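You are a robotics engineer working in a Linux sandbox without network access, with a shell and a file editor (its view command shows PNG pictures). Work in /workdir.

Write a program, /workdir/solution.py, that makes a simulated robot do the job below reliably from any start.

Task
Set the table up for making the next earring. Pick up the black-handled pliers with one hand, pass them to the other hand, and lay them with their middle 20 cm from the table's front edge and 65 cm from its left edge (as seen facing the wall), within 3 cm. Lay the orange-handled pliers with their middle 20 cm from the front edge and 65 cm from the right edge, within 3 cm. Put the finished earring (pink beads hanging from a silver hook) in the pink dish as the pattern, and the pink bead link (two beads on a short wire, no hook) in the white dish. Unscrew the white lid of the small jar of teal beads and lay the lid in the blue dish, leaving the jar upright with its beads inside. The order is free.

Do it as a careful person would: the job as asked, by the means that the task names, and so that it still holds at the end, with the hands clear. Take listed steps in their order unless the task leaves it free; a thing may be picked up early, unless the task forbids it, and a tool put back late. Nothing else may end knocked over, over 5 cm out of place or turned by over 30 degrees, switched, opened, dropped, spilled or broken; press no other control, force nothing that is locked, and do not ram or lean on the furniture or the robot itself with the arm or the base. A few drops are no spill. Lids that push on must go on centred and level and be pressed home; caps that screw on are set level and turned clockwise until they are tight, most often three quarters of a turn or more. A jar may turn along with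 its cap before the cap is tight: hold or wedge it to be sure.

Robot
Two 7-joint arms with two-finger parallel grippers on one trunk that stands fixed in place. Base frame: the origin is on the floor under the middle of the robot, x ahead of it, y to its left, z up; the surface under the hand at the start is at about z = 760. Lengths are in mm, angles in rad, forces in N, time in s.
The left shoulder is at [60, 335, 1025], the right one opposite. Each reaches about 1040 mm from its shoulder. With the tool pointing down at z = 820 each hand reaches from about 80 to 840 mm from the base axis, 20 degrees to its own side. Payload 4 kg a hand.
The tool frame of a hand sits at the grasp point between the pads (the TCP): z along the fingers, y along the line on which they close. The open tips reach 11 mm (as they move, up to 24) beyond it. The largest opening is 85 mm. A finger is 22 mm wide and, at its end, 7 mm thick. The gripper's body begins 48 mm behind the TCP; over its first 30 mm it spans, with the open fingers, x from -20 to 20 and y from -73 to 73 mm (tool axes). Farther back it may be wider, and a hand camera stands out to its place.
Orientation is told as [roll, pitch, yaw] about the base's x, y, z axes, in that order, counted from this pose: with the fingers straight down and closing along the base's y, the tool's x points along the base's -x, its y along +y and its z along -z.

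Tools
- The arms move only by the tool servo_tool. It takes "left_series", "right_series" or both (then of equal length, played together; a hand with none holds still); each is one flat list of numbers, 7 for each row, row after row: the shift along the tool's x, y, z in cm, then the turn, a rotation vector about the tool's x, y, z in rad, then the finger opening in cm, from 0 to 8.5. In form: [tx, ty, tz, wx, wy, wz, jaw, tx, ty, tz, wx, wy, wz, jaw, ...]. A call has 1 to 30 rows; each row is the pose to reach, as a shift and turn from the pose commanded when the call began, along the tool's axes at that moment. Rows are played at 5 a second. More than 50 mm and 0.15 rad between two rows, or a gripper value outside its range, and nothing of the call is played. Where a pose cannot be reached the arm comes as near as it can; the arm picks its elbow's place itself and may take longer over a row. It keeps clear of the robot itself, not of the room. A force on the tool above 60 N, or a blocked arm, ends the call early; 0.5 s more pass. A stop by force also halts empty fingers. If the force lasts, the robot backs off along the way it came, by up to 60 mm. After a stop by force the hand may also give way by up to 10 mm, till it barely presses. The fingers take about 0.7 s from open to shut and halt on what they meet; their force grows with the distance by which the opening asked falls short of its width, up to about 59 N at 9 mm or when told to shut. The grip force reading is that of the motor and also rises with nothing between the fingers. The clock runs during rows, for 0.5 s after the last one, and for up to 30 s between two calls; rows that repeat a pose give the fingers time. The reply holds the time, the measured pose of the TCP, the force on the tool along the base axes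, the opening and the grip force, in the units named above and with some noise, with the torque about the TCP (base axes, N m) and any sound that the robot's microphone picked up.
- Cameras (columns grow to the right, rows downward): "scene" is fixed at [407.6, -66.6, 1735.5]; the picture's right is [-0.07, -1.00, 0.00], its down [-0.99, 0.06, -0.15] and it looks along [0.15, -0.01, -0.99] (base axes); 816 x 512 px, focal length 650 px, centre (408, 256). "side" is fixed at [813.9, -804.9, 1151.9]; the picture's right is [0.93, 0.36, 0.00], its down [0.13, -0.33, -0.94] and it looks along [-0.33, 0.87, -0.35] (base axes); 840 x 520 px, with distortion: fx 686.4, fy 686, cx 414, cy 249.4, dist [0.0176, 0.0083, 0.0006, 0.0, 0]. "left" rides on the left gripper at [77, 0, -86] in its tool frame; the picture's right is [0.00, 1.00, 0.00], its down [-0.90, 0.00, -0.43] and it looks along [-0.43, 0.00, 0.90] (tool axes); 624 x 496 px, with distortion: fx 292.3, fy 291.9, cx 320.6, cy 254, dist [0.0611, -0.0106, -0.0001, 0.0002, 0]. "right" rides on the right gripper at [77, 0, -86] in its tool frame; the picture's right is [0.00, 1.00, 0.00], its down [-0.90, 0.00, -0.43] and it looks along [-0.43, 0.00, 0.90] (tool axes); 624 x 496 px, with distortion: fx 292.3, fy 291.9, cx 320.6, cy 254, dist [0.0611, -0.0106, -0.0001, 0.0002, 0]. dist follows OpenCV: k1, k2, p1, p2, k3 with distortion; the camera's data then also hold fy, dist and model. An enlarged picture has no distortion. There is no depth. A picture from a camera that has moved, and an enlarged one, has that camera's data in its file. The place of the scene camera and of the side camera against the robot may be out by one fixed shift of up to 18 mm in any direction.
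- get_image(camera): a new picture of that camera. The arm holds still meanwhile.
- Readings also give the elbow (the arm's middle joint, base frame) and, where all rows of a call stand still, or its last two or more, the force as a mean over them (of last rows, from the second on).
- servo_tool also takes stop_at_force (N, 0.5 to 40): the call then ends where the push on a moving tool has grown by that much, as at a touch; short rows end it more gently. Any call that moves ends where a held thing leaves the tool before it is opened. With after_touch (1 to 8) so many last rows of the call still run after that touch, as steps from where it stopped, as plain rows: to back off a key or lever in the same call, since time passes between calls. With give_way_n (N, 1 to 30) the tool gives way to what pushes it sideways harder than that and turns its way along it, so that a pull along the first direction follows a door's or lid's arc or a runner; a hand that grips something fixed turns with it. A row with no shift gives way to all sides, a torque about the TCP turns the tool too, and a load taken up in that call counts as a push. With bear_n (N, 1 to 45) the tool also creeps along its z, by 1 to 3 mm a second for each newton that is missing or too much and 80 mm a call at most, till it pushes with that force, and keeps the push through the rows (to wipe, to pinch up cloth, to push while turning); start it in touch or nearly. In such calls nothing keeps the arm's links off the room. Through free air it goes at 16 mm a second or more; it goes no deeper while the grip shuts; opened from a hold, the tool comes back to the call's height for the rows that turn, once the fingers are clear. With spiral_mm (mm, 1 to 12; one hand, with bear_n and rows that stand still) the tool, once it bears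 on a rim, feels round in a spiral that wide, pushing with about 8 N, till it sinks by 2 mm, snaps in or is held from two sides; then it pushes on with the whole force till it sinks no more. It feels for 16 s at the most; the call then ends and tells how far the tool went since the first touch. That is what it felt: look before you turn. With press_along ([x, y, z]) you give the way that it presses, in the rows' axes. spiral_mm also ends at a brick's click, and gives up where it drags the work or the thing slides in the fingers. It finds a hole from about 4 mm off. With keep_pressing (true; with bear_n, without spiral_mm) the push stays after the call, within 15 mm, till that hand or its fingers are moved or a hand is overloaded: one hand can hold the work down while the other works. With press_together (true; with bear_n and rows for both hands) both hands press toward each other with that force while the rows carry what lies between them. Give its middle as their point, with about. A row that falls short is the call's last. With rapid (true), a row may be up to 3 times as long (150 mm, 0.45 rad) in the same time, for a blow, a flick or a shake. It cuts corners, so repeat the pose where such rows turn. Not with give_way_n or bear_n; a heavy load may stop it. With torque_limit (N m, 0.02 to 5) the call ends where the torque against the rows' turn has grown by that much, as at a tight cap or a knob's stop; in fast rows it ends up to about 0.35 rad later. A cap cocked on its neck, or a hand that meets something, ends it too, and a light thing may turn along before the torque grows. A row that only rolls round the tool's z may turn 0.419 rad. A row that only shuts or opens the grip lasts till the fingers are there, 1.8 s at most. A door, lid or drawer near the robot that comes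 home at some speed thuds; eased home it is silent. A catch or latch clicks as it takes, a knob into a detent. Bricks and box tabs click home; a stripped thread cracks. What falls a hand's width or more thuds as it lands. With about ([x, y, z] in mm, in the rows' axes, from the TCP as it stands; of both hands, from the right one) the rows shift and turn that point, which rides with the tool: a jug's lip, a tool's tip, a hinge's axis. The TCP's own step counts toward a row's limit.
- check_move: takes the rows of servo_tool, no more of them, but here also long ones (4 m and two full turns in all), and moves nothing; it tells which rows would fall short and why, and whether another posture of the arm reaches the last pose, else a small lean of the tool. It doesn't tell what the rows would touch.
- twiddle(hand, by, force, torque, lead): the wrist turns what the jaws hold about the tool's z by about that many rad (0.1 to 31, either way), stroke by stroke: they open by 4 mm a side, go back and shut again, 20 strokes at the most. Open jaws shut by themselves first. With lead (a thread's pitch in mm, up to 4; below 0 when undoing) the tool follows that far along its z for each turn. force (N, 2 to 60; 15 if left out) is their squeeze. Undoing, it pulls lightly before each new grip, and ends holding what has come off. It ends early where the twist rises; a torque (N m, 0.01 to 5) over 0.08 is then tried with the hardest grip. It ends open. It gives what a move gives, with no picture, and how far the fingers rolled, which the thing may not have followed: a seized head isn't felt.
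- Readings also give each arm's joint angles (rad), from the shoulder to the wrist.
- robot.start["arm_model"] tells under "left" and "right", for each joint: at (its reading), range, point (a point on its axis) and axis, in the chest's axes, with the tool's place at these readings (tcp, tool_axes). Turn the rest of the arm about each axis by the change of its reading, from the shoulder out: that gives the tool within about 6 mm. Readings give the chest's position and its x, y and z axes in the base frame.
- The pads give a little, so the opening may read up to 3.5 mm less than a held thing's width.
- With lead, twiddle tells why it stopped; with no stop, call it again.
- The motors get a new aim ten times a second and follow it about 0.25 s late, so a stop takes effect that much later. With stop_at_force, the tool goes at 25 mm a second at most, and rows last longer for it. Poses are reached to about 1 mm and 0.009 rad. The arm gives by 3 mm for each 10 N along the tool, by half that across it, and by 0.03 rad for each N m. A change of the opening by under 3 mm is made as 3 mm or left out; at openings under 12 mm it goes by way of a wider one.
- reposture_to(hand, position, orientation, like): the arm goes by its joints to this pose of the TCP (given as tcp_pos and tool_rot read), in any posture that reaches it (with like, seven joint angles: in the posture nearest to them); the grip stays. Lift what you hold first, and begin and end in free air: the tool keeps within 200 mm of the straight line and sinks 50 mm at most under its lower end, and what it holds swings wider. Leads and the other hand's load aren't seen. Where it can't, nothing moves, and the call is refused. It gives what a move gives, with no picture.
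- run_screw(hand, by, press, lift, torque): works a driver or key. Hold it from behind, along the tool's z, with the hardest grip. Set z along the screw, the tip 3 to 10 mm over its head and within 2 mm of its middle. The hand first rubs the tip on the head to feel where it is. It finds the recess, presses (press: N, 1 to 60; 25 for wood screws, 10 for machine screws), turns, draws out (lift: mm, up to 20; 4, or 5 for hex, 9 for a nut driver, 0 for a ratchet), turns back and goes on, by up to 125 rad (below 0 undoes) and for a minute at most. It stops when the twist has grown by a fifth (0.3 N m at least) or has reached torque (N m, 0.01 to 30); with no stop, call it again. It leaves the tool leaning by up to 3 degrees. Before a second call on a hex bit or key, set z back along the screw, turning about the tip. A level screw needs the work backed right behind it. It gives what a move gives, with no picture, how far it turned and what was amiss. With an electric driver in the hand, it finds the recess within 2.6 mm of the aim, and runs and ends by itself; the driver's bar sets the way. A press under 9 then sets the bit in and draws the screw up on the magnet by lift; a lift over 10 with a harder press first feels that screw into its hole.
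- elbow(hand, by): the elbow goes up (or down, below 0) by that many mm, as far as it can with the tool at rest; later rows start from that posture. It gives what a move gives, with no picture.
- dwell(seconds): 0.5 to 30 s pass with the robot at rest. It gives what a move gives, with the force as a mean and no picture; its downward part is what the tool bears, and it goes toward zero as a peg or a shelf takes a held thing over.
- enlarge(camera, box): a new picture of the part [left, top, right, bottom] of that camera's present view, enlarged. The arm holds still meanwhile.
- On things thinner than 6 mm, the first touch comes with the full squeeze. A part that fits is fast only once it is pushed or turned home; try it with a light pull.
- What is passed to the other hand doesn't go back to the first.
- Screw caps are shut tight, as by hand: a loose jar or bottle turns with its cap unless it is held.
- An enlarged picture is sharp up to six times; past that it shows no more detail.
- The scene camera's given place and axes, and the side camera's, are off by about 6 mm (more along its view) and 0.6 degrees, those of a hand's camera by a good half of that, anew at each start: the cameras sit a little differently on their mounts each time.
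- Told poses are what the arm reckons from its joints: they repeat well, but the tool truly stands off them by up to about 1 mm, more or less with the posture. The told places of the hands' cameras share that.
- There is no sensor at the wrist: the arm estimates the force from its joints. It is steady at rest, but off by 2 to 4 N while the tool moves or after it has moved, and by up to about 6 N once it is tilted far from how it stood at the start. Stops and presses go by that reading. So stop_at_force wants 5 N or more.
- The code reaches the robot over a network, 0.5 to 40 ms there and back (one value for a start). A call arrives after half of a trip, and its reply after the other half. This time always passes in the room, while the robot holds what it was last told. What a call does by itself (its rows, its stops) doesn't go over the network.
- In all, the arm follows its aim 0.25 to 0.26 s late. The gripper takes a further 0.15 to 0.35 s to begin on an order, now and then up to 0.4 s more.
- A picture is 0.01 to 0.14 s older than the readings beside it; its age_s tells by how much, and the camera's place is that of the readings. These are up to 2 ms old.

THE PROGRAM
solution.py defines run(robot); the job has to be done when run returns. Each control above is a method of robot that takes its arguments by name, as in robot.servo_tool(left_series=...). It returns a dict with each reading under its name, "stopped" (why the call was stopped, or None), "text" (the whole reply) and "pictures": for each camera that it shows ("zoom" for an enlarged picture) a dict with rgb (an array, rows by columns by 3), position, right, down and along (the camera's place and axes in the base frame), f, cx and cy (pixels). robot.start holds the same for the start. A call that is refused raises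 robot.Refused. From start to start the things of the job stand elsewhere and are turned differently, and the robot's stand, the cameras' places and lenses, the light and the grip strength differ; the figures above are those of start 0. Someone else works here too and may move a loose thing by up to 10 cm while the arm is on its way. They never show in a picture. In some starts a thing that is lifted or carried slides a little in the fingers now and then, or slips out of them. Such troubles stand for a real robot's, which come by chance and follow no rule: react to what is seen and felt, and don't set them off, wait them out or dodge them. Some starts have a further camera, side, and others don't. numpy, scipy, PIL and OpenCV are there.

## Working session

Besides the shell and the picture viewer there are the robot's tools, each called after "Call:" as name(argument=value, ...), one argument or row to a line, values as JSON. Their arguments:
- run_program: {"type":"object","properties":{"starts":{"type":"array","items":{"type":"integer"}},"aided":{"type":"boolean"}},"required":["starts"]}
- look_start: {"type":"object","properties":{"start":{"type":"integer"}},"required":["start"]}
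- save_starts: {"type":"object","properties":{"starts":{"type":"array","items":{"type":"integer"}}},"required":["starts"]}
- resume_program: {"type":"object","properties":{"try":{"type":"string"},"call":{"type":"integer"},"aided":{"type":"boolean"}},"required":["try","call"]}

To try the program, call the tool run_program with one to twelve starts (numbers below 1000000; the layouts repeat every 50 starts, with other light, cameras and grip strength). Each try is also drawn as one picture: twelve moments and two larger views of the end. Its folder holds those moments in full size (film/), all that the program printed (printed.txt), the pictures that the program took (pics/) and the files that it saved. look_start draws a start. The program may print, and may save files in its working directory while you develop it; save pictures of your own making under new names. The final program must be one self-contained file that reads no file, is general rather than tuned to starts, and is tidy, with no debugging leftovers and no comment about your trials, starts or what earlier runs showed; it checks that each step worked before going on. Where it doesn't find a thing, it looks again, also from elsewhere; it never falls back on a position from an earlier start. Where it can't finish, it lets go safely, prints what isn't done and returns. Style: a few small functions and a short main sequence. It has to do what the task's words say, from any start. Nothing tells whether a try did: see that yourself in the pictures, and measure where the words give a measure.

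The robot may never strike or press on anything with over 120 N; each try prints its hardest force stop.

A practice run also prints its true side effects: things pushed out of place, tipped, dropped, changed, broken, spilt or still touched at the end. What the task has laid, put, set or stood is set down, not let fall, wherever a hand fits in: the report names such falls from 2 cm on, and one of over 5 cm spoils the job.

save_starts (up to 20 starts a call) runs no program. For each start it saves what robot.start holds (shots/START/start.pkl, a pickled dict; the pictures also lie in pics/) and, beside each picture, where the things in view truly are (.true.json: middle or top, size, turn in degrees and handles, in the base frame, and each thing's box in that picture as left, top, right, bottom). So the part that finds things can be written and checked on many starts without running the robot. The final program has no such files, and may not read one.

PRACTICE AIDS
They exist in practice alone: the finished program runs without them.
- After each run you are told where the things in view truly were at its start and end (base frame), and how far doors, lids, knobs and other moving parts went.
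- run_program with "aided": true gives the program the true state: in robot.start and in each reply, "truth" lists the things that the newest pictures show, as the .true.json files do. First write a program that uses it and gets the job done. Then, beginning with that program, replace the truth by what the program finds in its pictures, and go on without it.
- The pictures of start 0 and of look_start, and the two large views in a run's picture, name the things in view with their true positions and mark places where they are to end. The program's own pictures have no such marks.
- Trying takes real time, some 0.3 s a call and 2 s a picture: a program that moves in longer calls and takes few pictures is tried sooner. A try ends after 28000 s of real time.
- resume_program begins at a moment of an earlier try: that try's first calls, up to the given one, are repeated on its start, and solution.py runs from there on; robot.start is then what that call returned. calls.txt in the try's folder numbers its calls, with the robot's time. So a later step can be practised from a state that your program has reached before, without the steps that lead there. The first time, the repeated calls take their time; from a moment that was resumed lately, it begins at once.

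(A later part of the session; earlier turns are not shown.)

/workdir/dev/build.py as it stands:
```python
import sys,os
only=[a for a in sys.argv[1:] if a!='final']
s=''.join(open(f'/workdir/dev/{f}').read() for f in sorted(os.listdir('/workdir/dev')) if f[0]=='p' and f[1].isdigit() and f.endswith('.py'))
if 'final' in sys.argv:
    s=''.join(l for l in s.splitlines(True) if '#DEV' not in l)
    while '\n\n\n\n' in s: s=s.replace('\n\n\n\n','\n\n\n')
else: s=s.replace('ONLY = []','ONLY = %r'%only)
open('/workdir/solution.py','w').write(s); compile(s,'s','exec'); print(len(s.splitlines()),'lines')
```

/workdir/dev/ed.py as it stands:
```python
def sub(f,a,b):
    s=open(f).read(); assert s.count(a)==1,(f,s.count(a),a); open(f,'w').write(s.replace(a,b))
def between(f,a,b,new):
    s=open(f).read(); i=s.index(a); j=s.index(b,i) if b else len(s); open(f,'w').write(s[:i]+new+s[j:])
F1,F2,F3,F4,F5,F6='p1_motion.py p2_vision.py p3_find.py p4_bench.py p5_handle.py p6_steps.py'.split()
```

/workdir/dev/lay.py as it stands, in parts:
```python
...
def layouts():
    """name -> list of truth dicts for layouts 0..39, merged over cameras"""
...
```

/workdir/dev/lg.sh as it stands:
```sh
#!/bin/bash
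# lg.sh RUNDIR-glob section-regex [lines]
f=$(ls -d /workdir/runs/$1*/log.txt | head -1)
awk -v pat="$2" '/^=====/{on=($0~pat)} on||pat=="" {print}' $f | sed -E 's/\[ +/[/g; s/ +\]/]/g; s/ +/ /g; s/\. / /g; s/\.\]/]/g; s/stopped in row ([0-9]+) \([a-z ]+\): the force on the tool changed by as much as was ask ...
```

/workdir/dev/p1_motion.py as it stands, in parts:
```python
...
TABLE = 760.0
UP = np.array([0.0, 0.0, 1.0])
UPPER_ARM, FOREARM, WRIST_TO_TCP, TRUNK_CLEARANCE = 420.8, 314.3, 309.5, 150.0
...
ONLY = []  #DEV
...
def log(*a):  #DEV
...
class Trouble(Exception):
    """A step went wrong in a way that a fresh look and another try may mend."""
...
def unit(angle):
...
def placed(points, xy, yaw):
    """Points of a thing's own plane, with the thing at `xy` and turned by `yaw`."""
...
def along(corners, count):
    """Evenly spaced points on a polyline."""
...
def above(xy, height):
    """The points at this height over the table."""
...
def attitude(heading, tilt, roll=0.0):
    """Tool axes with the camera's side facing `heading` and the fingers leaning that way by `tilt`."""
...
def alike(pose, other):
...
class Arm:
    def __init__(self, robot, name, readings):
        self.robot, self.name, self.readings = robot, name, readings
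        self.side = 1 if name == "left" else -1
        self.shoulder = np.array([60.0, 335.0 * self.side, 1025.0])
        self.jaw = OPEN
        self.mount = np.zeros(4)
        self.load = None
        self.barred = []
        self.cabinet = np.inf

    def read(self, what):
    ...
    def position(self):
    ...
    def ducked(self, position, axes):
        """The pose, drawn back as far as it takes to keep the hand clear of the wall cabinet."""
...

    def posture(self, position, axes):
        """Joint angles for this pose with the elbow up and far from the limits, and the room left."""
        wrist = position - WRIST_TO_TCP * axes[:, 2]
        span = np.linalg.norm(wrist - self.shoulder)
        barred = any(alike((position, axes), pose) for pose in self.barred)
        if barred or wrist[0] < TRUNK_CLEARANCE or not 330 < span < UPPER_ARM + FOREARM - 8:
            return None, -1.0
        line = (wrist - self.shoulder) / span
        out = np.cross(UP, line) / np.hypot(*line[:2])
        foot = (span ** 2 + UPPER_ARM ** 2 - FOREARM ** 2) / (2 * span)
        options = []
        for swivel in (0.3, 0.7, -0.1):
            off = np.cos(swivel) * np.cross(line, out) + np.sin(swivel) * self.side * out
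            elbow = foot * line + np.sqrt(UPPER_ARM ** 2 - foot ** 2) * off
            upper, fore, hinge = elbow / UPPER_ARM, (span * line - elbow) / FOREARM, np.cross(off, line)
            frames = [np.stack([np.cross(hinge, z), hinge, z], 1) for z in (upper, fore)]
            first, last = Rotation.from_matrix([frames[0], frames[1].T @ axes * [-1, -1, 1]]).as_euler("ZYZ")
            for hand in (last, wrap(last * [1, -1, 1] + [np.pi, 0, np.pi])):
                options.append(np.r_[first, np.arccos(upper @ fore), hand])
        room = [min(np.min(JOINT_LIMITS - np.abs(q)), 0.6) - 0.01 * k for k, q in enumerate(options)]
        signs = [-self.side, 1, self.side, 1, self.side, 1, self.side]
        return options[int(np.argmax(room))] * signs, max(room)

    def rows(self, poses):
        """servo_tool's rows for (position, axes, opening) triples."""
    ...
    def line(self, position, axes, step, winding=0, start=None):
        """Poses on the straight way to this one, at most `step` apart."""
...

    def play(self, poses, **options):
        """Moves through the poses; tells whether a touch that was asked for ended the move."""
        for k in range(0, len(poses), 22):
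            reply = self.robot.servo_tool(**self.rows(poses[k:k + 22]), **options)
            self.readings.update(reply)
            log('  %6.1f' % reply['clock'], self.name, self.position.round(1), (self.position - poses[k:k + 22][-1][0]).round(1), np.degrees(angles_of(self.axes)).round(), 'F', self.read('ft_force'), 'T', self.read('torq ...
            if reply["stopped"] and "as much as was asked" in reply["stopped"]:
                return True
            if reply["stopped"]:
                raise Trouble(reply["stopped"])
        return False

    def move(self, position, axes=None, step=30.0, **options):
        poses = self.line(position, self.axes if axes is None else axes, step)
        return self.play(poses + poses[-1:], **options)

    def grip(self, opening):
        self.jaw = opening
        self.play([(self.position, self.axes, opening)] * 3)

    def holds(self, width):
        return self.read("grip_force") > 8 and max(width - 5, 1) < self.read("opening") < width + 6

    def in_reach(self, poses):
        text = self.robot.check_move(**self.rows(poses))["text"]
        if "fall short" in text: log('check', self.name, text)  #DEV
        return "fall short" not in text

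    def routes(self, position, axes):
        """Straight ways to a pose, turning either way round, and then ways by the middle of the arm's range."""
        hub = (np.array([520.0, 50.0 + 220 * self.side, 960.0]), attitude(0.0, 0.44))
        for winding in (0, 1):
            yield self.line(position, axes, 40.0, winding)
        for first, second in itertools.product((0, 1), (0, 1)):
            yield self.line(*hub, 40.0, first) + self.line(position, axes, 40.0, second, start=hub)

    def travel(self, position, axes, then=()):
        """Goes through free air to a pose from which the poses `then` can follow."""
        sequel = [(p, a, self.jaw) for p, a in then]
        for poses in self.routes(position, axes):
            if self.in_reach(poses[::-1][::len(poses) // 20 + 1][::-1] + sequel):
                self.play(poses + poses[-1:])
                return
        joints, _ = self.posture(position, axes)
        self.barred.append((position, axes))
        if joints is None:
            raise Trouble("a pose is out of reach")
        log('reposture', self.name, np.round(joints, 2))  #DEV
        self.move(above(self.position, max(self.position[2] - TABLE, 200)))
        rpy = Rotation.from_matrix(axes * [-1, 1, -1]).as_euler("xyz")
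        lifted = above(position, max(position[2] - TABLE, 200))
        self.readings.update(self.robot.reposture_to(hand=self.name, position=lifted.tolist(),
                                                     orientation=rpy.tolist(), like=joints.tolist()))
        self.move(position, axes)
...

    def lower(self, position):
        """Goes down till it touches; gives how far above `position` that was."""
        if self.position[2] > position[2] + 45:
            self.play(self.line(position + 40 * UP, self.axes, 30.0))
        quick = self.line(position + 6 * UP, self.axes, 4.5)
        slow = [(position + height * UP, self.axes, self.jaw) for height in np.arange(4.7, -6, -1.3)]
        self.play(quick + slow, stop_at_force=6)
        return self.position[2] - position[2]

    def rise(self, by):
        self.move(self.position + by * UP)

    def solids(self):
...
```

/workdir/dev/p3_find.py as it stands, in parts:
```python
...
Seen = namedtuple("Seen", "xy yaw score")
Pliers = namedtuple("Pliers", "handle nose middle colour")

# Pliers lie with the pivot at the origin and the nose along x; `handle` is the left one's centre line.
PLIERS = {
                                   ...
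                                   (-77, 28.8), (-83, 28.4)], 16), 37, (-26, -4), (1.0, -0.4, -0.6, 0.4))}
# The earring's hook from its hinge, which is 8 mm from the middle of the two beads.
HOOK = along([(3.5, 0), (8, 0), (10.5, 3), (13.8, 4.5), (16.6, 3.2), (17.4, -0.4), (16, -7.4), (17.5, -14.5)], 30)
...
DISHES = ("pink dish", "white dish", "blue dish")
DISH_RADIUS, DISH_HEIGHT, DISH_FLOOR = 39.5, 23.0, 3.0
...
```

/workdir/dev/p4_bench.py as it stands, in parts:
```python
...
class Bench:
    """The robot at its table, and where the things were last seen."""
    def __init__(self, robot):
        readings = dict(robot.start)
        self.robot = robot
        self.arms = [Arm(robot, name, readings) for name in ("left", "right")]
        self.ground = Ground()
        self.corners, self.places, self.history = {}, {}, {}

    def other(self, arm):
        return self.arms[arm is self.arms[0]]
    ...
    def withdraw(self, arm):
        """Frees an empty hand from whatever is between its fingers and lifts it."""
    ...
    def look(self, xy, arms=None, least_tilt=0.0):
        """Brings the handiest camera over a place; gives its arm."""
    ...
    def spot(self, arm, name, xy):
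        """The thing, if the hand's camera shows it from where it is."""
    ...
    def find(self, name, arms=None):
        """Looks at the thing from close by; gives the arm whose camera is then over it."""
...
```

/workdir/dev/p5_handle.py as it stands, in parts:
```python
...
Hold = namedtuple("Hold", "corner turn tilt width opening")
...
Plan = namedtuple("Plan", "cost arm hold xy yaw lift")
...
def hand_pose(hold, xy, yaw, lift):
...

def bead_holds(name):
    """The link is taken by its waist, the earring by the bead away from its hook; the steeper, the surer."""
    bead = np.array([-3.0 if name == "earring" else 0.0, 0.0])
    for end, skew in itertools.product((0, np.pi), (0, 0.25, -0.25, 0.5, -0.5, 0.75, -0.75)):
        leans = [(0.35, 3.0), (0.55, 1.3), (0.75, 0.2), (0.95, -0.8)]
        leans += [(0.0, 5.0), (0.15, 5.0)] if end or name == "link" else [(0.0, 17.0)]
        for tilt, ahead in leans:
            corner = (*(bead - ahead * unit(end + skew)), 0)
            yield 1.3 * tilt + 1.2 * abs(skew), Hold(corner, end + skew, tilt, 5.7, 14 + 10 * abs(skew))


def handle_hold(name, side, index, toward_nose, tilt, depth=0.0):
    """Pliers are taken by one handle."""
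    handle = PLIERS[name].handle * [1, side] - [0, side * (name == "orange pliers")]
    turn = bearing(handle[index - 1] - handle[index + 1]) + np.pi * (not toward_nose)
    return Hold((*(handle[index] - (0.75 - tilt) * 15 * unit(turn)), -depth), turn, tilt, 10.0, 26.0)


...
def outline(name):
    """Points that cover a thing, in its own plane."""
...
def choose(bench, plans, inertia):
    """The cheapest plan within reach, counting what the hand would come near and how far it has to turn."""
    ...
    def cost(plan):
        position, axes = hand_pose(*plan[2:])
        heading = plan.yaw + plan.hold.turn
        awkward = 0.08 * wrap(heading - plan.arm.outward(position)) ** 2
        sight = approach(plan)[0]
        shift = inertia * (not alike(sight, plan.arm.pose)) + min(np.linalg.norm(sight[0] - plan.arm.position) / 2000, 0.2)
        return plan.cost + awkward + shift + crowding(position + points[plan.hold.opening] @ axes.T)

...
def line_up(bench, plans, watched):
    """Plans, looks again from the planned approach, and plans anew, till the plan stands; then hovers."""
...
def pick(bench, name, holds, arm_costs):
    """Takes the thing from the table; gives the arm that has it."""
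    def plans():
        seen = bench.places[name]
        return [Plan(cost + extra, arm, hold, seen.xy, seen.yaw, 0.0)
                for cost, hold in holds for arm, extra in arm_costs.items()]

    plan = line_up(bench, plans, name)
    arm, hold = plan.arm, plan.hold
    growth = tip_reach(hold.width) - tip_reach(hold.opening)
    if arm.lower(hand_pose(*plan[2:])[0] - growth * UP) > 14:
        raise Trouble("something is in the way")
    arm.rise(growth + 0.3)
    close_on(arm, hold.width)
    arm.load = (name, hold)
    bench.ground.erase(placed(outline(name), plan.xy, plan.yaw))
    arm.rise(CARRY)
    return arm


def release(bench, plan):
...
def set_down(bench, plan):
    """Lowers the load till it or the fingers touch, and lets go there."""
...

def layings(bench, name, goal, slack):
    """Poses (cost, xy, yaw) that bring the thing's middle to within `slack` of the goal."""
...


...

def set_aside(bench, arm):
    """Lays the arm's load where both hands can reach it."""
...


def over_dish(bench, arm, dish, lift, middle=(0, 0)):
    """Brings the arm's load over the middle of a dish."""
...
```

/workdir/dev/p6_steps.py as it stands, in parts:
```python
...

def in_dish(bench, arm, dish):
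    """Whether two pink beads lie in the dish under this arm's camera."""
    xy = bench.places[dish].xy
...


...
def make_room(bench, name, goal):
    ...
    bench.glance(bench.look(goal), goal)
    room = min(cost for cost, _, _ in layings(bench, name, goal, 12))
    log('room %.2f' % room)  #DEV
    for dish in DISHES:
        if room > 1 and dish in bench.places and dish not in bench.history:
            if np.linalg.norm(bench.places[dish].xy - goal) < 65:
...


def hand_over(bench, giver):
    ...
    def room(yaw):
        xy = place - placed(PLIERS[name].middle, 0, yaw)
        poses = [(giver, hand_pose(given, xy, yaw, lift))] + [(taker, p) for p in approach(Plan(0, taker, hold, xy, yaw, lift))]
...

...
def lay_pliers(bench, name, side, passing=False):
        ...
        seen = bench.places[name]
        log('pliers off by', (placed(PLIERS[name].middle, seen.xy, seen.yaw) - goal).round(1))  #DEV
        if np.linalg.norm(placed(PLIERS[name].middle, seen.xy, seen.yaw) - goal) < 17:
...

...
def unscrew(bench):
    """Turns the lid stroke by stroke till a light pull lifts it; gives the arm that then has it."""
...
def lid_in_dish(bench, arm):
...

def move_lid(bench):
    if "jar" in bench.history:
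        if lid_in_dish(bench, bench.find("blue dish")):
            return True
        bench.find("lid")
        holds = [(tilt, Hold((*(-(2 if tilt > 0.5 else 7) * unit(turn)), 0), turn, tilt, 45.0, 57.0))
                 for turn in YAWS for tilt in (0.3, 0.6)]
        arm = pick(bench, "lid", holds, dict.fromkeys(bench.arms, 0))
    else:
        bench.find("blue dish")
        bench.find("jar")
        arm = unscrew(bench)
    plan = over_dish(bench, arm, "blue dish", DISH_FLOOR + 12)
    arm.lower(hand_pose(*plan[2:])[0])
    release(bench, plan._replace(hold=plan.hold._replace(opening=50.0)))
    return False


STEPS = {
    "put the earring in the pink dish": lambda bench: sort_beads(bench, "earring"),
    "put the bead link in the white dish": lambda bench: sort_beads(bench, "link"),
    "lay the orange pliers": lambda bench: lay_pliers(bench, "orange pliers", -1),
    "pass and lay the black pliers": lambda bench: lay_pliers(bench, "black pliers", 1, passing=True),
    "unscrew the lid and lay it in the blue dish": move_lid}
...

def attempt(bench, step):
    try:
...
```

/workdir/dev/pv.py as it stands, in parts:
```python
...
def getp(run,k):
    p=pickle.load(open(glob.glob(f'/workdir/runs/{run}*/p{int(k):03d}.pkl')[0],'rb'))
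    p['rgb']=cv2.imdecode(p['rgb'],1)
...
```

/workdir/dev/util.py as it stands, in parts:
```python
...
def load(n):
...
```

View /workdir/view/a.png

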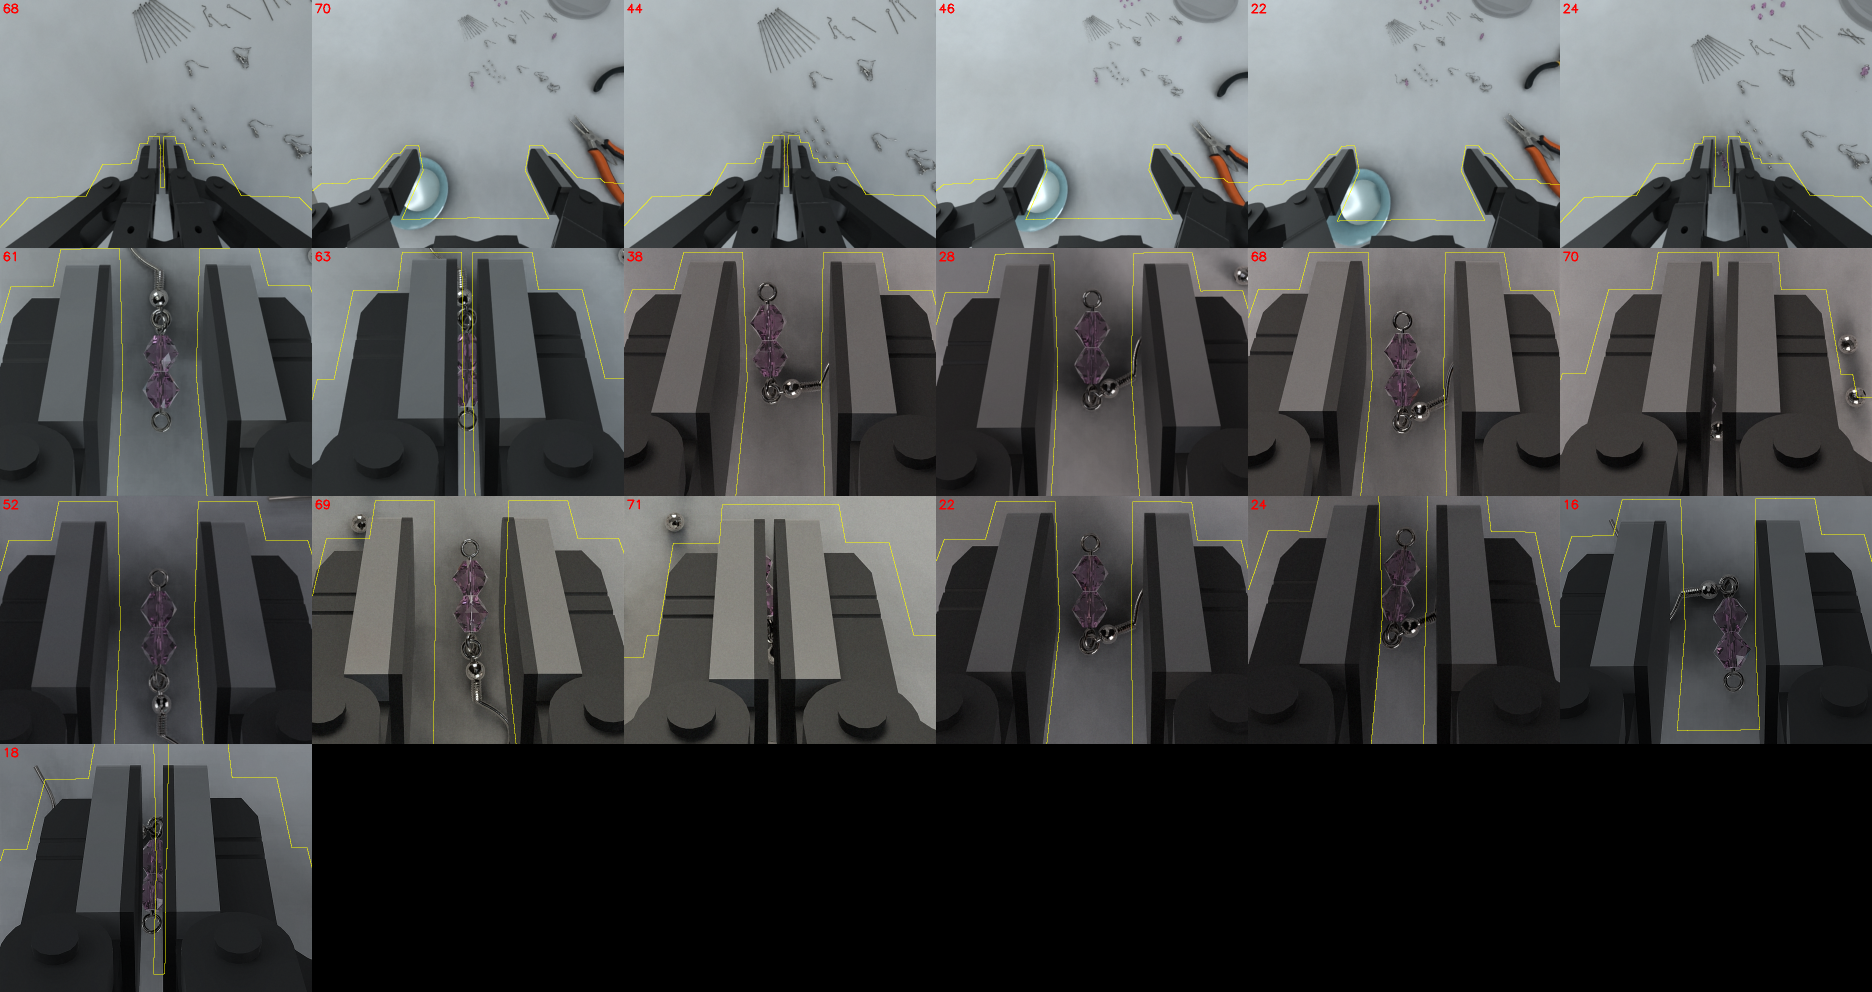

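```bash
cd /workdir; for s in 1 19 0; do W=150 dev/lg.sh 011_start$s "pliers" | grep -A16 -E "^room ([1-9])" | grep -v "^pic" | sed -E 's/ T \[[^]]*\]//' | tail -11 | head -12; echo; done; grep -h "sorting dish" runs/011_start1/*.txt | head -3 | cut -c1-300
```

```text
spot blue dish [([434.2, 248.7], 0, 0.63)]
plan 0.20 left [-11 0 8] [0 0.2 20 20] [434.2 248.7] 30
 160.3 left [429.1 247 878.4] [-0.8 0.8 -0.4] [30 11 -0] F [-0.2 -1.6 0.4] jaw 19.7 0.0 
 161.5 left [429.4 245.9 823.6] [-0.5 -0.3 -0.2] [30 11 -0] F [-0.2 -0.7 -0.4] jaw 19.7 0.0 
 164.2 left [430.5 245.8 794.3] [0.6 -0.4 0.5] [30 11 -0] F [-2.1 -0.7 0.1] jaw 19.7 0.0 
 167.7 left [384.4 220.5 793.6] [-0.5 0.3 -0.2] [30 11 -0] F [1.4 -0.2 0.3] jaw 19.7 0.0 
 168.7 left [395.1 225.8 793.8] [0.7 0.1 -0] [30 11 -0] F [1.2 -1.4 -1.6] jaw 19.7 0.0 
 170.0 left [394.6 225.7 879.2] [-0.5 -0.1 0.4] [30 11 -0] F [0.9 -1.3 -1.6] jaw 19.7 0.1 
 171.6 left [388.8 181.5 869.7] [0.3 -0 -0.3] [56 20 -0] F [-1.5 0.4 0] jaw 84.7 0.1 
glance left [434 249] [('blue dish', [399.2, 228.6], 0.65)]
spot blue dish [([399.2, 228.6], 0, 0.65)]

spot blue dish [([471.0, 191.5], 0, 0.56)]
plan 0.16 left [-11 0 8] [0 0.2 20 20] [471 191.5] -60
 158.9 left [467.8 194.7 878] [-0.7 -1.1 -0.8] [-60 11 0] F [-1 1.6 -0.4] jaw 19.9 0.0 
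 160.0 left [468.3 195.8 824.1] [-0.2 -0 0.3] [-60 11 0] F [0.5 0.5 -0.6] jaw 19.9 0.1 
 162.9 left [469.6 195.9 794.1] [1.1 0.1 0.3] [-60 11 0] F [1.2 0.3 -0.4] jaw 19.9 0.1 
 166.3 left [494.4 151.2 793.6] [-0.1 0.4 -0.2] [-60 11 0] F [-1.3 0.8 0.5] jaw 19.9 0.0 
 167.2 left [489 160.2 793.9] [-0 -0.1 0.1] [-60 11 0] F [-0.7 0.3 0.3] jaw 19.9 0.2 
 168.6 left [488.5 160.2 879.6] [-0.5 0 0.7] [-60 11 0] F [0 -0.3 -0.1] jaw 19.9 0.0 
 172.4 left [418.7 130 869.3] [0.5 0.3 -0.7] [50 20 -0] F [-0.9 1.8 0.4] jaw 84.6 0.0 
glance left [471 191] [('blue dish', [488.6, 161.1], 0.57)]
spot blue dish [([488.6, 161.1], 0, 0.57)]

spot blue dish [([544.6, 107.8], 0, 0.65)]
plan 0.27 left [-11 0 8] [0 0.2 20 20] [544.6 107.8] 45
 180.0 left [542 104.6 878.8] [0.9 0.3 -0] [45 11 -0] F [-1 0.8 0.2] jaw 20.5 0.1 
 181.1 left [540.8 105 823.8] [-0.3 0.7 -0] [45 11 -0] F [-0.9 1.8 1.4] jaw 20.5 0.1 
 183.8 left [541.1 103.7 793.3] [0 -0.6 -0.5] [45 11 -0] F [0.2 1.9 0] jaw 20.5 0.0 
 187.0 left [508.7 72 794.2] [-0.1 -0 0.4] [45 11 -0] F [2.1 2.1 0.7] jaw 20.5 0.0 
 187.9 left [517 79.8 794.2] [0.4 -0 0.4] [45 11 -0] F [-0.8 0.3 0.1] jaw 20.5 0.1 
 189.2 left [516.7 79.5 879.2] [-0.3 -0.3 0] [45 11 -0] F [0.1 1.8 0.6] jaw 20.5 0.1 
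 192.0 left [470.7 142.5 869.9] [-0.3 0.2 -0.1] [-25 20 -0] F [0.6 1.3 0.2] jaw 85.2 0.0 
glance left [545 108] [('blue dish', [519.2, 86.2], 0.61)]
spot blue dish [([519.2, 86.2], 0, 0.61)]
```

```bash
cd /workdir; for s in 1 19; do echo "# $s"; W=170 dev/lg.sh 011_start$s "" | grep -E "=====|blue dish|^room|^plan.*(20 20|45 57)" | sed -E "s/.*'blue dish', (\[[^]]*\]).*/B \1/; s/.*'blue dish': (\[[^]]*\]).*/stock \1/" | grep -v "^spot" | uniq | cut -c1-70 | tr '\n' ';'; echo; done; python - <<'E'
import pickle
L=pickle.load(open('/workdir/dev/layouts.pkl','rb'))
for k in (1,19): print([d['centre'] for d in L[k]['sorting dish']], L[k]['work table'][0]['top'])
E
```

```text
# 1
stock [432.0, 244.0];===== put the earring in the pink dish;===== put the bead link in the white dish;===== lay the orange pliers;room 0.00;===== pass and lay the black pliers;B [435.1, 248.9];room 8.00;plan 0.20 left [-11 0 8] [0 0.2 20 20] [435.1 248.9] 30;B [434.2, 248.7];plan 0.20 left [-11 0 8] [0 0.2 20 20] [434.2 248.7] 30;B [399.2, 228.6];B [400.1, 228.7];B [390.7, 218.7];===== unscrew the lid and lay it in the blue dish;B [390.1, 218.7];plan 0.86 right [-2 0 3] [0 0.6 45 57] [390.1 218.7] 60;B [391.6, 216.2];plan 0.76 right [-2 0 3] [0 0.6 45 57] [391.6 216.2] 45;B [391.6, 216.2];
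# 19
stock [462.0, 186.0];===== put the earring in the pink dish;===== put the bead link in the white dish;===== lay the orange pliers;room 0.00;===== pass and lay the black pliers;B [467.9, 190.5];room 8.00;plan 0.55 left [-11 0 8] [0 0.2 20 20] [467.9 190.5] -60;B [471.0, 191.5];plan 0.16 left [-11 0 8] [0 0.2 20 20] [471 191.5] -60;B [488.6, 161.1];B [491.3, 160.3];B [504.4, 155.7];===== unscrew the lid and lay it in the blue dish;B [505.8, 154.8];B [506.1, 155.1];B [506.1, 154.4];B [506.8, 154.3];plan 0.89 left [-2 0 3] [0 0.6 45 57] [506.8 154.3] 75;B [505.8, 153.3];plan 0.87 left [-2 0 3] [0 0.6 45 57] [505.8 153.3] 75;
[[521.0, -198.0, 772.0], [573.0, -14.0, 772.0], [435.0, 249.0, 772.0]] [650.0, 150.0, 760.0]
[[889.0, -283.0, 772.0], [600.0, -150.0, 772.0], [469.0, 191.0, 772.0]] [650.0, 100.0, 760.0]
```

```bash
cd /workdir; for s in 1 19; do W=140 dev/lg.sh 011_start$s "black" | sed -E 's/ T \[[^]]*\]//' | awk '/^in hand/{on=1} on' | grep -E "^(plan|pic|pliers|spot)|TOUCH|jaw (2[0-9]|3[0-9])\.[0-9] 0" | cut -c1-120 | tr '\n' ';'; echo; echo; done
```

```text
 204.6 left [492.6 139.1 908.8] [-0.4 -0.1 0.4] [-119 38 0] F [0.5 -0.9 1] jaw 31.9 0.1 ; 207.5 left [487 127.8 868.1] [0.6 0.5 0.1] [-119 38 -0] F [1.4 -0.7 1.2] jaw 31.9 0.2 ; 211.2 right [413.8 174.1 870.4] [1 0.2 -0.2] [23 43 -0] F [1.5 -0.5 2.3] jaw 26.4 0.1 ; 212.5 right [369.7 155 921.7] [0 -0.6 0.2] [23 43 -0] F [1.3 -1.9 0.6] jaw 26.4 0.1 ;plan 5.05 left [-39.9 -33.9 -3] [3.74 0.65 10 32] [462.3 216.8] -105;pic 42;plan 5.00 left [-39.9 -33.9 -3] [3.74 0.65 10 32] [456.3 227.2] -105; 232.8 left [435.9 268.3 786] [0.1 -0.6 5.7] [109 37 0] F [2.5 -0.6 1.6] jaw 11.3 49.7 TOUCH 17 ; 235.4 left [435.6 268.5 786.6] [0 0 0] [109 37 0] F [2.1 -0.6 1.7] jaw 31.9 0.1 ; 236.8 left [435.3 268.5 871.8] [-0.3 0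 0.2] [109 37 0] F [1 0.7 -0.6] jaw 31.9 0.1 ;pic 43;spot black pliers [([455.0, 226.7], -106, 0.97)];pliers off by [5.2 9.9];

 205.6 left [498.3 87.9 908.1] [-0.3 0 -0.3] [-120 37 0] F [-1.4 0.8 0.2] jaw 32.4 0.2 ; 208.5 left [492.6 76.5 868.1] [0.8 0.4 0.1] [-120 37 0] F [-0.9 1 1.2] jaw 32.4 0.0 ; 211.8 right [416.6 125.3 870] [-2 1.3 0.2] [21 43 -0] F [-0.9 0.9 1.3] jaw 25.7 0.2 ; 213.1 right [371.9 108.5 920.8] [0.1 -0.2 -0.4] [20 43 -0] F [0.6 -1 -0.1] jaw 25.7 0.1 ;plan 5.04 left [-39.9 -33.9 -3] [3.74 0.65 10 32] [468.4 221] 15;pic 41;plan 4.94 left [-39.9 -33.9 -3] [3.74 0.65 10 32] [466.8 215] 15; 226.3 left [441.1 176.4 785.8] [0.1 0 5.5] [-131 37 0] F [-1.1 1.3 2.4] jaw 11.3 37.0 TOUCH 15 ; 229.0 left [441.1 176.5 786.8] [0.1 0.1 1] [-131 37 0] F [-0.9 1.5 1.7] jaw 32.0 0.0 ; 230.3 left [441.2 176.9 871.9] [0.1 0.4 0.1] [-131 37 0] F [-0.2 0.4 -1.3] jaw 32.0 0.1 ;pic 42;spot black pliers [([466.2, 213.6], 13, 0.96)];pliers off by [-13 -0.7];
```

```bash
cd /workdir; python dev/pv.py 011_start1 0.75 42 43 011_start19:41 42
```

```text
(no output)
```

View /workdir/view/a.png

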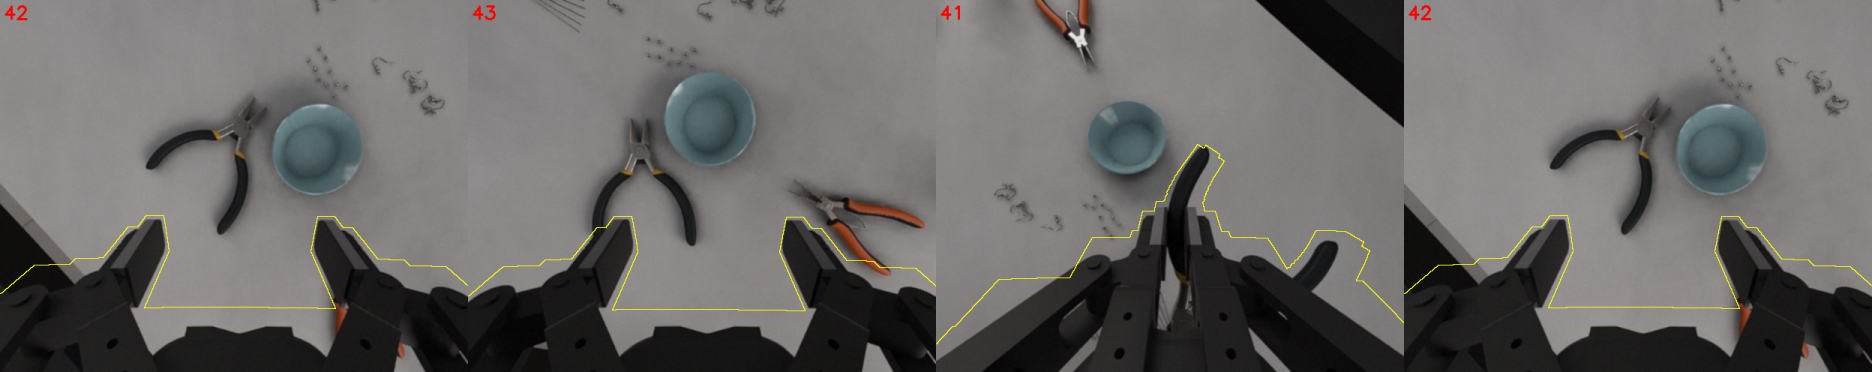

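```bash
cd /workdir/dev; sed -i "s#runs/{run}\*/p#runs/{run}/p#" pv.py; sed -i 's#runs/$1\*/log#runs/$1/log#' lg.sh; cat > e1.py <<'E'
from ed import *
# ---- motion
sub(F1,'''        self.shoulder = np.array([60.0, 335.0 * self.side, 1025.0])
''','''        self.shoulder = np.array([60.0, 335.0 * self.side, 1025.0])
        self.signs = np.array([-self.side, 1, self.side, 1, self.side, 1, self.side])
''')
sub(F1,'''        signs = [-self.side, 1, self.side, 1, self.side, 1, self.side]
        return options[int(np.argmax(room))] * signs, max(room)
''','''        return options[int(np.argmax(room))] * self.signs, max(room)

    def pose_at(self, joints):
        joints = joints * self.signs
        upper = Rotation.from_euler("ZYZ", joints[:3])
        fore = upper * Rotation.from_euler("Y", joints[3])
        hand = fore * Rotation.from_euler("ZYZ", joints[4:])
        reach = upper.apply(UPPER_ARM * UP) + fore.apply(FOREARM * UP) + hand.apply(WRIST_TO_TCP * UP)
        return self.shoulder + reach, hand.as_matrix() * [-1, -1, 1]
''')
sub(F1,'''    def posture(self''','''    def raised(self, position, axes):
        return self.ducked(above(position, max(position[2] - TABLE, 200)), axes)

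    def posture(self''')
sub(F1,'''    def play(self, poses''','''    def sweep(self, position, axes):
        """Poses on the way that the joints would take, high over the table; it unwinds a twisted wrist."""
        high = self.raised(position, axes)
        here, there = self.read("joint angles"), self.posture(*high)[0]
        if there is None:
            return self.line(position, axes, 40.0)
        poses, error = [self.pose], self.position - self.pose_at(here)[0]
        for t in np.linspace(0, 1, 300):
            p, a = self.pose_at(here + t * (there - here))
            p, a = self.ducked(np.maximum(p + (1 - t) * error, [-np.inf, -np.inf, TABLE + 170]), a)
            if t == 1 or np.linalg.norm(p - poses[-1][0]) > 30 or np.linalg.norm(a - poses[-1][1]) > 0.14:
                poses.append((p, a, self.jaw))
        return poses[1:] + self.line(position, axes, 40.0, start=high)

    def play(self, poses''')
sub(F1,"reply['stopped'] or ''","self.read('joint angles')[4:], reply['stopped'] or ''")
between(F1,'''    def move(self''','''    def grip(''','''    def move(self, position, axes=None, step=30.0, **options):
        poses = self.line(position, self.axes if axes is None else axes, step)
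        touched = self.play(poses + poses[-1:], **options)
        if not touched and np.linalg.norm(self.position - poses[-1][0]) > 8:
            raise Trouble("the hand fell short")
        return touched

''')
sub(F1,'''max(width - 5, 1) < self.read("opening") < width + 6''','''max(width - 5, 5) < self.read("opening") < width + min(width / 2, 6)''')
between(F1,'''    def in_reach(''','''    def lower(''','''    def in_reach(self, poses):
        text = self.robot.check_move(**self.rows(poses))["text"]
        if "fall short" in text: log('check', self.name, text)  #DEV
        return "fall short" not in text

    def follow(self, poses, sequel):
        """Takes this way if it is open; tells whether the hand got to its end and can go on from there."""
        if not self.in_reach(poses[::-1][::len(poses) // 20 + 1][::-1] + sequel):
            return False
        self.play(poses + poses[-1:])
        return alike(self.pose, poses[-1]) and (not sequel or self.in_reach(sequel))

    def travel(self, position, axes, then=()):
        """Goes through free air to a pose from which the poses `then` can follow."""
        sequel = [(p, a, self.jaw) for p, a in then]
        middle = (np.array([520.0, 50.0 + 220 * self.side, 990.0]), attitude(0.0, 0.2))
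        for attempt in range(3):
            if attempt:
                log('detour', attempt)  #DEV
                self.play(self.line(*self.raised(*self.pose), 40.0))
                if attempt == 2:
                    self.play(self.sweep(*middle))
                if self.follow(self.sweep(position, axes), sequel):
                    return
            if any(self.follow(self.line(position, axes, 40.0, winding), sequel) for winding in (0, 1)):
                return
        self.barred.append((position, axes))
        raise Trouble("a pose is out of reach")

''')
sub(F1,'''        self.move(self.position + by * UP)
''','''        poses = self.line(self.position + by * UP, self.axes, 30.0)
        self.play(poses + poses[-1:])
''')
# ---- pliers' middles
sub(F3,'"handle nose middle colour"','"handle nose middles colour"')
between(F3,'# Pliers lie with','# The earring','''# Pliers lie with the pivot at the origin and the nose along x; `handle` is the left one's centre line,
# and `middles` are the middle of the whole tool and that of the half that carries the pivot.
PLIERS = {
    "black pliers": Pliers(
        along([(-25, 20), (-34.5, 30), (-43.5, 36.5), (-53.5, 41.2), (-63.5, 44), (-74.5, 45.4), (-83, 45.2)], 16),
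        30, np.array([(-30, 0), (-33, -20)]), (-0.33, -0.33, -0.33, 0.6)),
    "orange pliers": Pliers(
        along([(-17, 11.8), (-27, 13.4), (-37, 17.5), (-47, 22), (-57, 25.8), (-67, 28), (-77, 28.8), (-83, 28.4)], 16),
        37, np.array([(-25, 0), (-26, -10)]), (1.0, -0.4, -0.6, 0.4))}
''')
sub(F4,'''        self.corners, self.places, self.history = {}, {}, {}
''','''        self.corners, self.places, self.history = {}, {}, {}
        self.blocked = []
''')
between(F5,'def bead_holds','def handle_hold','''def bead_holds(name):
    """Beads are taken by the one away from the hook, just ahead of the pads' corner; the steeper, the surer."""
    tilts = np.arange(0.15, 1.0, 0.1)
    leans = list(zip(tilts, np.interp(tilts, [0.15, 0.35, 0.55, 0.95], [4.5, 2.5, 1.5, 0.8])))
    for end, skew in itertools.product((0, np.pi), (0, 0.25, -0.25, 0.5, -0.5, 0.75, -0.75)):
        for tilt, ahead in leans + [(0.0, 17.0 if name == "earring" and not end else 5.0)]:
            corner = (*([-3, 0] - ahead * unit(end + skew)), 0)
            yield 0.5 * tilt + 3 * tilt ** 2 + 1.2 * abs(skew), Hold(corner, end + skew, tilt, 5.7, 14 + 10 * abs(skew))


''')
sub(F5,'''        return plan.cost + awkward + shift + crowding''','''        blocked = 2 * sum(alike((position, axes), pose) for pose in bench.blocked)
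        return plan.cost + awkward + shift + blocked + crowding''')
sub(F5,'''    if arm.lower(hand_pose(*plan[2:])[0] - growth * UP) > 14:
        raise''','''    height = arm.lower(hand_pose(*plan[2:])[0] - growth * UP)
    if height > 2:
        bench.blocked.append(hand_pose(*plan[2:]))
    if height > 14:
        raise''')
between(F5,'def layings','def set_aside','''def miss(name, xy, yaw, goal):
    """How far the thing's middle is from the goal, at the most."""
    middles = PLIERS[name].middles if name in PLIERS else [(0, 0)]
    return np.linalg.norm(placed(middles, xy, yaw) - goal, axis=1).max()


def layings(bench, name, goal, slack):
    """Poses (cost, xy, yaw) that bring the thing's middle to within `slack` of the goal."""
    crowding = bench.ground.crowding(goal, bench.places)
    rings = ((0.3, YAWS[::4]), (0.55, YAWS[::3]), (0.85, YAWS[::2]))
    offsets = [np.zeros(2)] + [share * slack * unit(angle) for share, angles in rings for angle in angles]
    middle, points = PLIERS[name].middles.mean(0) if name in PLIERS else np.zeros(2), outline(name)
    for yaw, offset in itertools.product(YAWS, offsets):
        xy = goal + placed(offset - middle, 0, yaw)
        share = miss(name, xy, yaw, goal) / slack
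        if share <= 1:
            yield 0.7 * share ** 3 + 2 * crowding(above(placed(points, xy, yaw), 0)), xy, yaw


def lay(bench, arm, goal, slack):
    """Lays the arm's load on free table at the goal."""
    name, hold = arm.load
    hold, lift = hold._replace(opening=hold.width + 9), max(-hold.corner[2], 0)
    set_down(bench, line_up(bench, lambda: [Plan(cost, arm, hold, xy, yaw, lift)
                                            for cost, xy, yaw in layings(bench, name, goal, slack)], None))


''')
s=open(F6).read()
s=s.replace('PLIERS[name].middle, 0, yaw','PLIERS[name].middles[0], 0, yaw').replace('goal, 12)','goal, SLACK)')
open(F6,'w').write(s)
sub(F6,'''def in_dish(''','''SLACK = 23.5


def in_dish(''')
between(F6,"        log('pliers off by'","            return True",'''        log('pliers off by', miss(name, seen.xy, seen.yaw, goal))  #DEV
        if miss(name, seen.xy, seen.yaw, goal) < SLACK + 2:
''')
sub(F6,'room > 1 and','room > 1.5 and')
between(F6,'def move_lid','STEPS = {','''def move_lid(bench):
    if "jar" in bench.history:
        if lid_in_dish(bench, bench.find("blue dish")):
            return True
        jar = bench.places["jar"].xy
        if bench.spot(bench.look(jar, least_tilt=0.75), "jar", jar):
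            del bench.history["jar"]
    if "jar" in bench.history:
        bench.find("lid")
        holds = [(tilt, Hold((*(-(2 if tilt > 0.5 else 7) * unit(turn)), 0), turn, tilt, 45.0, 57.0))
                 for turn in YAWS for tilt in (0.3, 0.6)]
        arm = pick(bench, "lid", holds, dict.fromkeys(bench.arms, 0))
    else:
        bench.find("blue dish")
        bench.find("jar")
        arm = unscrew(bench)
    plan = over_dish(bench, arm, "blue dish", DISH_FLOOR + 12)
    arm.lower(hand_pose(*plan[2:])[0])
    release(bench, plan._replace(hold=plan.hold._replace(opening=50.0)))
    return False


''')
between(F6,'def attempt','','''def let_go(bench):
    """The last resort: a load goes straight down till something bears it, and is left there."""
    for arm in bench.arms:
        if arm.load:
            arm.play(arm.line(above(arm.position, 0), arm.axes, 4.0), stop_at_force=6)
        arm.load = None
        bench.withdraw(arm)


def attempt(bench, step):
    try:
        return step(bench)
    except (Trouble, bench.robot.Refused) as trouble:
        log('TROUBLE', trouble)  #DEV
        print('trouble:', str(trouble)[:60])  #DEV
        return None


def free_hands(bench):
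    if not any(attempt(bench, clear_hands) for _ in range(3)):
        attempt(bench, let_go)


def persist(bench, step):
    """Repeats a step till it finds its part done; after a trouble the hands are freed first."""
    for _ in range(7):
        done = attempt(bench, step)
        if done:
            return True
        if done is None:
            free_hands(bench)
    return False


def run(robot):
    bench, undone = Bench(robot), list(STEPS)
    if persist(bench, survey):
        # The second round checks that all still stands, and mends what doesn't.
        for _ in range(2):
            undone = [name for name, step in STEPS.items()
                      if (not ONLY or any(word in name for word in ONLY)) and not log('=====', name)  #DEV
                      if not persist(bench, step)]
    free_hands(bench)
    for name in undone:
        print("Not done:", name)
''')
E
python e1.py && python build.py && python - <<'E'
import pickle,numpy as np
L=pickle.load(open('layouts.pkl','rb'))
for k in (0,1,2):
    for n in ('round-nose pliers','flat-nose pliers'):
        h=L[k].get(n+' handle'); print(k,n,L[k][n][0]['centre'],h and h[0].get('pivot'),h and h[0]['centre'])
E
```

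```text
1332 lines
0 round-nose pliers [638.0, -45.0, 766.0] [628.0, -19.0, 766.0] [612.0, -49.0, 766.0]
0 flat-nose pliers [839.0, -14.0, 765.0] [861.0, 18.0, 764.0] [834.0, 25.0, 764.0]
1 round-nose pliers [658.0, 74.0, 766.0] [648.0, 101.0, 766.0] [632.0, 70.0, 766.0]
1 flat-nose pliers [739.0, 86.0, 765.0] [761.0, 118.0, 764.0] [734.0, 125.0, 764.0]
2 round-nose pliers [557.0, -52.0, 766.0] [547.0, -25.0, 766.0] [532.0, -55.0, 766.0]
2 flat-nose pliers [739.0, -14.0, 765.0] [761.0, 18.0, 764.0] [734.0, 25.0, 764.0]
```

```bash
cd /workdir/dev; cat > t6.py <<'E'
import pickle,json,glob,os,numpy as np,time
exec(''.join(open(f'/workdir/dev/{f}').read() for f in sorted(os.listdir('/workdir/dev')) if f[0]=='p' and f[1].isdigit() and f.endswith('.py')))
log=lambda *a: None
L=pickle.load(open('layouts.pkl','rb'))
class R: start=pickle.load(open('../shots/0/start.pkl','rb'))
for k in sorted(L):
    T=np.array(L[k]['work table'][0]['top'][:2]); b=Bench(R)
    ds=[np.array(d['centre'][:2]) for d in L[k]['sorting dish']]
    for side,name in ((1,'black pliers'),(-1,'orange pliers')):
        goal=T+[-200,100*side]
        if min(np.linalg.norm(d-goal) for d in ds)>100: continue
        b.places={n:Seen(d,0,1) for n,d in zip(DISHES,ds)}; b.places['jar']=Seen(T+[-170,-240],0,1)
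        room=min(c for c,_,_ in layings(b,name,goal,SLACK))
        dish=min(DISHES[:len(ds)],key=lambda n:np.linalg.norm(b.places[n].xy-goal)); xy=b.places[dish].xy
        d0=np.linalg.norm(xy-goal); out=[]
        for slid in (0,1):
            if slid:
                distance = min(75 - d0, 41)
                if d0>=65: break
                crowding = b.ground.crowding(xy, {n: s for n, s in b.places.items() if n != dish}); rim = above(DISH_RADIUS * unit(YAWS).T, 0)
                way=min(YAWS,key=lambda y: crowding(rim+[*(xy+distance*unit(y)),0])-np.linalg.norm(xy+distance*unit(y)-goal)/10)
                b.places[dish]=Seen(xy+distance*unit(way),0,1)
            for hs in (1,-1):
                hold=handle_hold(name,hs,5,False,0.65,depth=3)._replace(opening=19) if side==1 else handle_hold(name,hs,8,True,0.3)._replace(opening=19)
                t=time.time()
                p=choose(b,[Plan(c,b.arms[side<0],hold,x,y,3*(side==1)) for c,x,y in layings(b,name,goal,SLACK)],0)
                out.append('%.1f(%.0f)'%(p.cost,miss(name,p.xy,p.yaw,goal)))
            out.append('|')
        print(k,name,'d %.0f room %.1f'%(d0,room),*out,'%.1fs'%(time.time()-t))
E
python t6.py
```

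```text
0 black pliers d 42 room 8.1 8.3(10) 8.4(13) | 0.8(21) 0.8(16) | 0.5s
1 black pliers d 15 room 8.1 8.7(21) 10.4(17) | 1.0(21) 4.9(16) | 0.4s
3 orange pliers d 95 room 0.0 0.2(5) 0.2(5) | 0.6s
4 black pliers d 65 room 0.2 0.4(16) 1.4(18) | 0.2(10) 0.8(18) | 0.5s
5 orange pliers d 87 room 0.0 0.2(5) 0.2(5) | 0.6s
7 black pliers d 69 room 0.1 0.6(13) 1.2(22) | 0.3s
8 orange pliers d 85 room 0.0 0.2(9) 0.3(9) | 0.4s
10 orange pliers d 31 room 8.0 8.7(17) 8.9(14) | 0.4(9) 0.5(12) | 0.4s
11 orange pliers d 53 room 0.3 1.0(23) 1.0(23) | 0.4(5) 0.4(5) | 0.3s
13 orange pliers d 54 room 0.2 0.8(17) 1.2(23) | 0.2(9) 0.2(5) | 0.3s
14 black pliers d 60 room 0.5 0.7(13) 6.8(16) | 0.3(13) 0.9(22) | 0.3s
15 orange pliers d 28 room 8.0 8.3(9) 8.4(14) | 0.4(17) 0.3(12) | 0.4s
16 black pliers d 75 room 0.1 1.0(17) 0.6(18) | 0.4s
17 orange pliers d 24 room 8.0 8.6(12) 8.8(14) | 0.4(9) 0.4(9) | 0.5s
19 black pliers d 21 room 8.1 8.9(13) 9.8(10) | 1.1(18) 1.9(21) | 0.3s
20 orange pliers d 69 room 0.0 0.1(5) 0.1(5) | 0.4s
22 black pliers d 33 room 8.1 8.2(10) 8.8(22) | 0.2(10) 0.7(16) | 0.3s
23 orange pliers d 91 room 0.0 0.2(5) 0.1(5) | 0.4s
24 black pliers d 26 room 8.1 8.3(13) 9.2(22) | 0.3(13) 1.3(22) | 0.3s
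26 orange pliers d 29 room 8.0 8.2(9) 8.2(9) | 0.1(5) 0.2(9) | 0.4s
27 orange pliers d 82 room 0.0 0.2(5) 0.2(5) | 0.4s
29 black pliers d 64 room 0.1 0.6(13) 2.9(22) | 0.5(10) 0.9(18) | 0.3s
31 black pliers d 99 room 0.1 0.2(10) 0.2(10) | 0.3s
35 orange pliers d 26 room 8.0 8.3(12) 8.4(14) | 0.2(5) 0.2(9) | 0.4s
37 black pliers d 75 room 0.1 0.3(10) 0.7(13) | 0.3s
38 orange pliers d 69 room 0.0 0.6(5) 0.6(9) | 0.5s
```

```bash
cd /workdir/dev; cat > t7.py <<'E'
exec(open('t6.py').read().split('for k in sorted(L)')[0])
name='black pliers'
b=Bench(R)
for T in ([650,150],[650,50],[750,100]):
  goal=np.array(T)+[-200.,100]
  for d in (45,55,62):
    out=[]
    for a in YAWS[::2]:
        b.places={'blue dish':Seen(goal+d*unit(a),0,1)}
        hold=handle_hold(name,-1,5,False,0.65,depth=3)._replace(opening=19)
        p=choose(b,[Plan(c,b.arms[0],hold,x,y,3) for c,x,y in layings(b,name,goal,SLACK)],0)
        out.append('%4.1f'%p.cost)
    print(T,d,*out)
for hs,idx,tn in ((1,8,True),(1,10,False),(-1,8,True),(-1,10,False)):
  goal=np.array([450.,250])
  for d in (45,55):
    out=[]
    for a in YAWS[::2]:
        b.places={'blue dish':Seen(goal+d*unit(a),0,1)}
        hold=handle_hold(name,hs,idx,tn,0.3)._replace(opening=19)
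        p=choose(b,[Plan(c,b.arms[0],hold,x,y,0) for c,x,y in layings(b,name,goal,SLACK)],0)
        out.append('%4.1f'%p.cost)
    print(hs,idx,tn,d,*out)
E
python t7.py
```

```text
[650, 150] 45  8.7  8.3  8.3  8.4  8.5  8.6  8.7  8.6  8.4  8.3  8.3  8.3
[650, 150] 55  5.0  5.2  5.5  5.4  5.2  5.1  5.0  5.1  8.4  8.3  6.7  4.9
[650, 150] 62  1.7  1.9  1.9  5.0  2.1  3.2  1.8  1.7  3.7  3.9  4.7  3.0
[650, 50] 45  8.4  8.3  8.3  8.4  8.5  8.6  8.6  8.5  8.4  8.3  8.3  8.3
[650, 50] 55  5.1  5.4  8.3  7.0  5.1  5.0  4.9  6.4  8.3  8.2  4.9  5.0
[650, 50] 62  1.8  2.0  3.5  5.0  2.0  3.1  1.7  3.0  3.8  6.7  4.5  3.0
[750, 100] 45  8.3  8.3  8.3  8.3  8.5  8.6  8.8  8.5  8.4  8.3  8.3  8.3
[750, 100] 55  5.1  7.0  8.2  8.2  6.9  5.0  4.9  4.8  6.8  8.2  4.8  4.9
[750, 100] 62  1.7  3.7  3.6  3.5  4.9  3.2  1.7  1.6  3.5  6.6  4.4  3.0
1 8 True 45  8.3  8.3  8.3  8.3  8.3  8.3  8.3  8.3  8.3  8.3  8.4  8.3
1 8 True 55  1.2  1.1  1.0  0.9  2.9  8.3  8.3  1.0  1.1  1.3  1.5  1.4
1 10 False 45  8.2  8.2  8.2  8.2  8.3  8.3  8.3  8.3  8.2  8.2  8.2  8.2
1 10 False 55  0.9  0.9  1.1  1.3  1.5  1.4  1.2  1.0  0.9  2.8  2.6  0.8
-1 8 True 45  8.5  8.5  8.3  8.3  8.3  8.3  8.2  8.2  8.2  8.2  8.3  8.4
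-1 8 True 55  1.5  1.4  3.1  8.3  6.7  1.1  1.3  1.5  1.6  1.9  1.8  1.5
-1 10 False 45  8.2  8.2  8.2  8.2  8.2  8.3  8.4  8.4  8.3  8.2  8.2  8.2
-1 10 False 55  1.0  1.1  1.3  1.6  1.3  1.1  1.0  0.9  0.8  2.8  6.6  0.9
```

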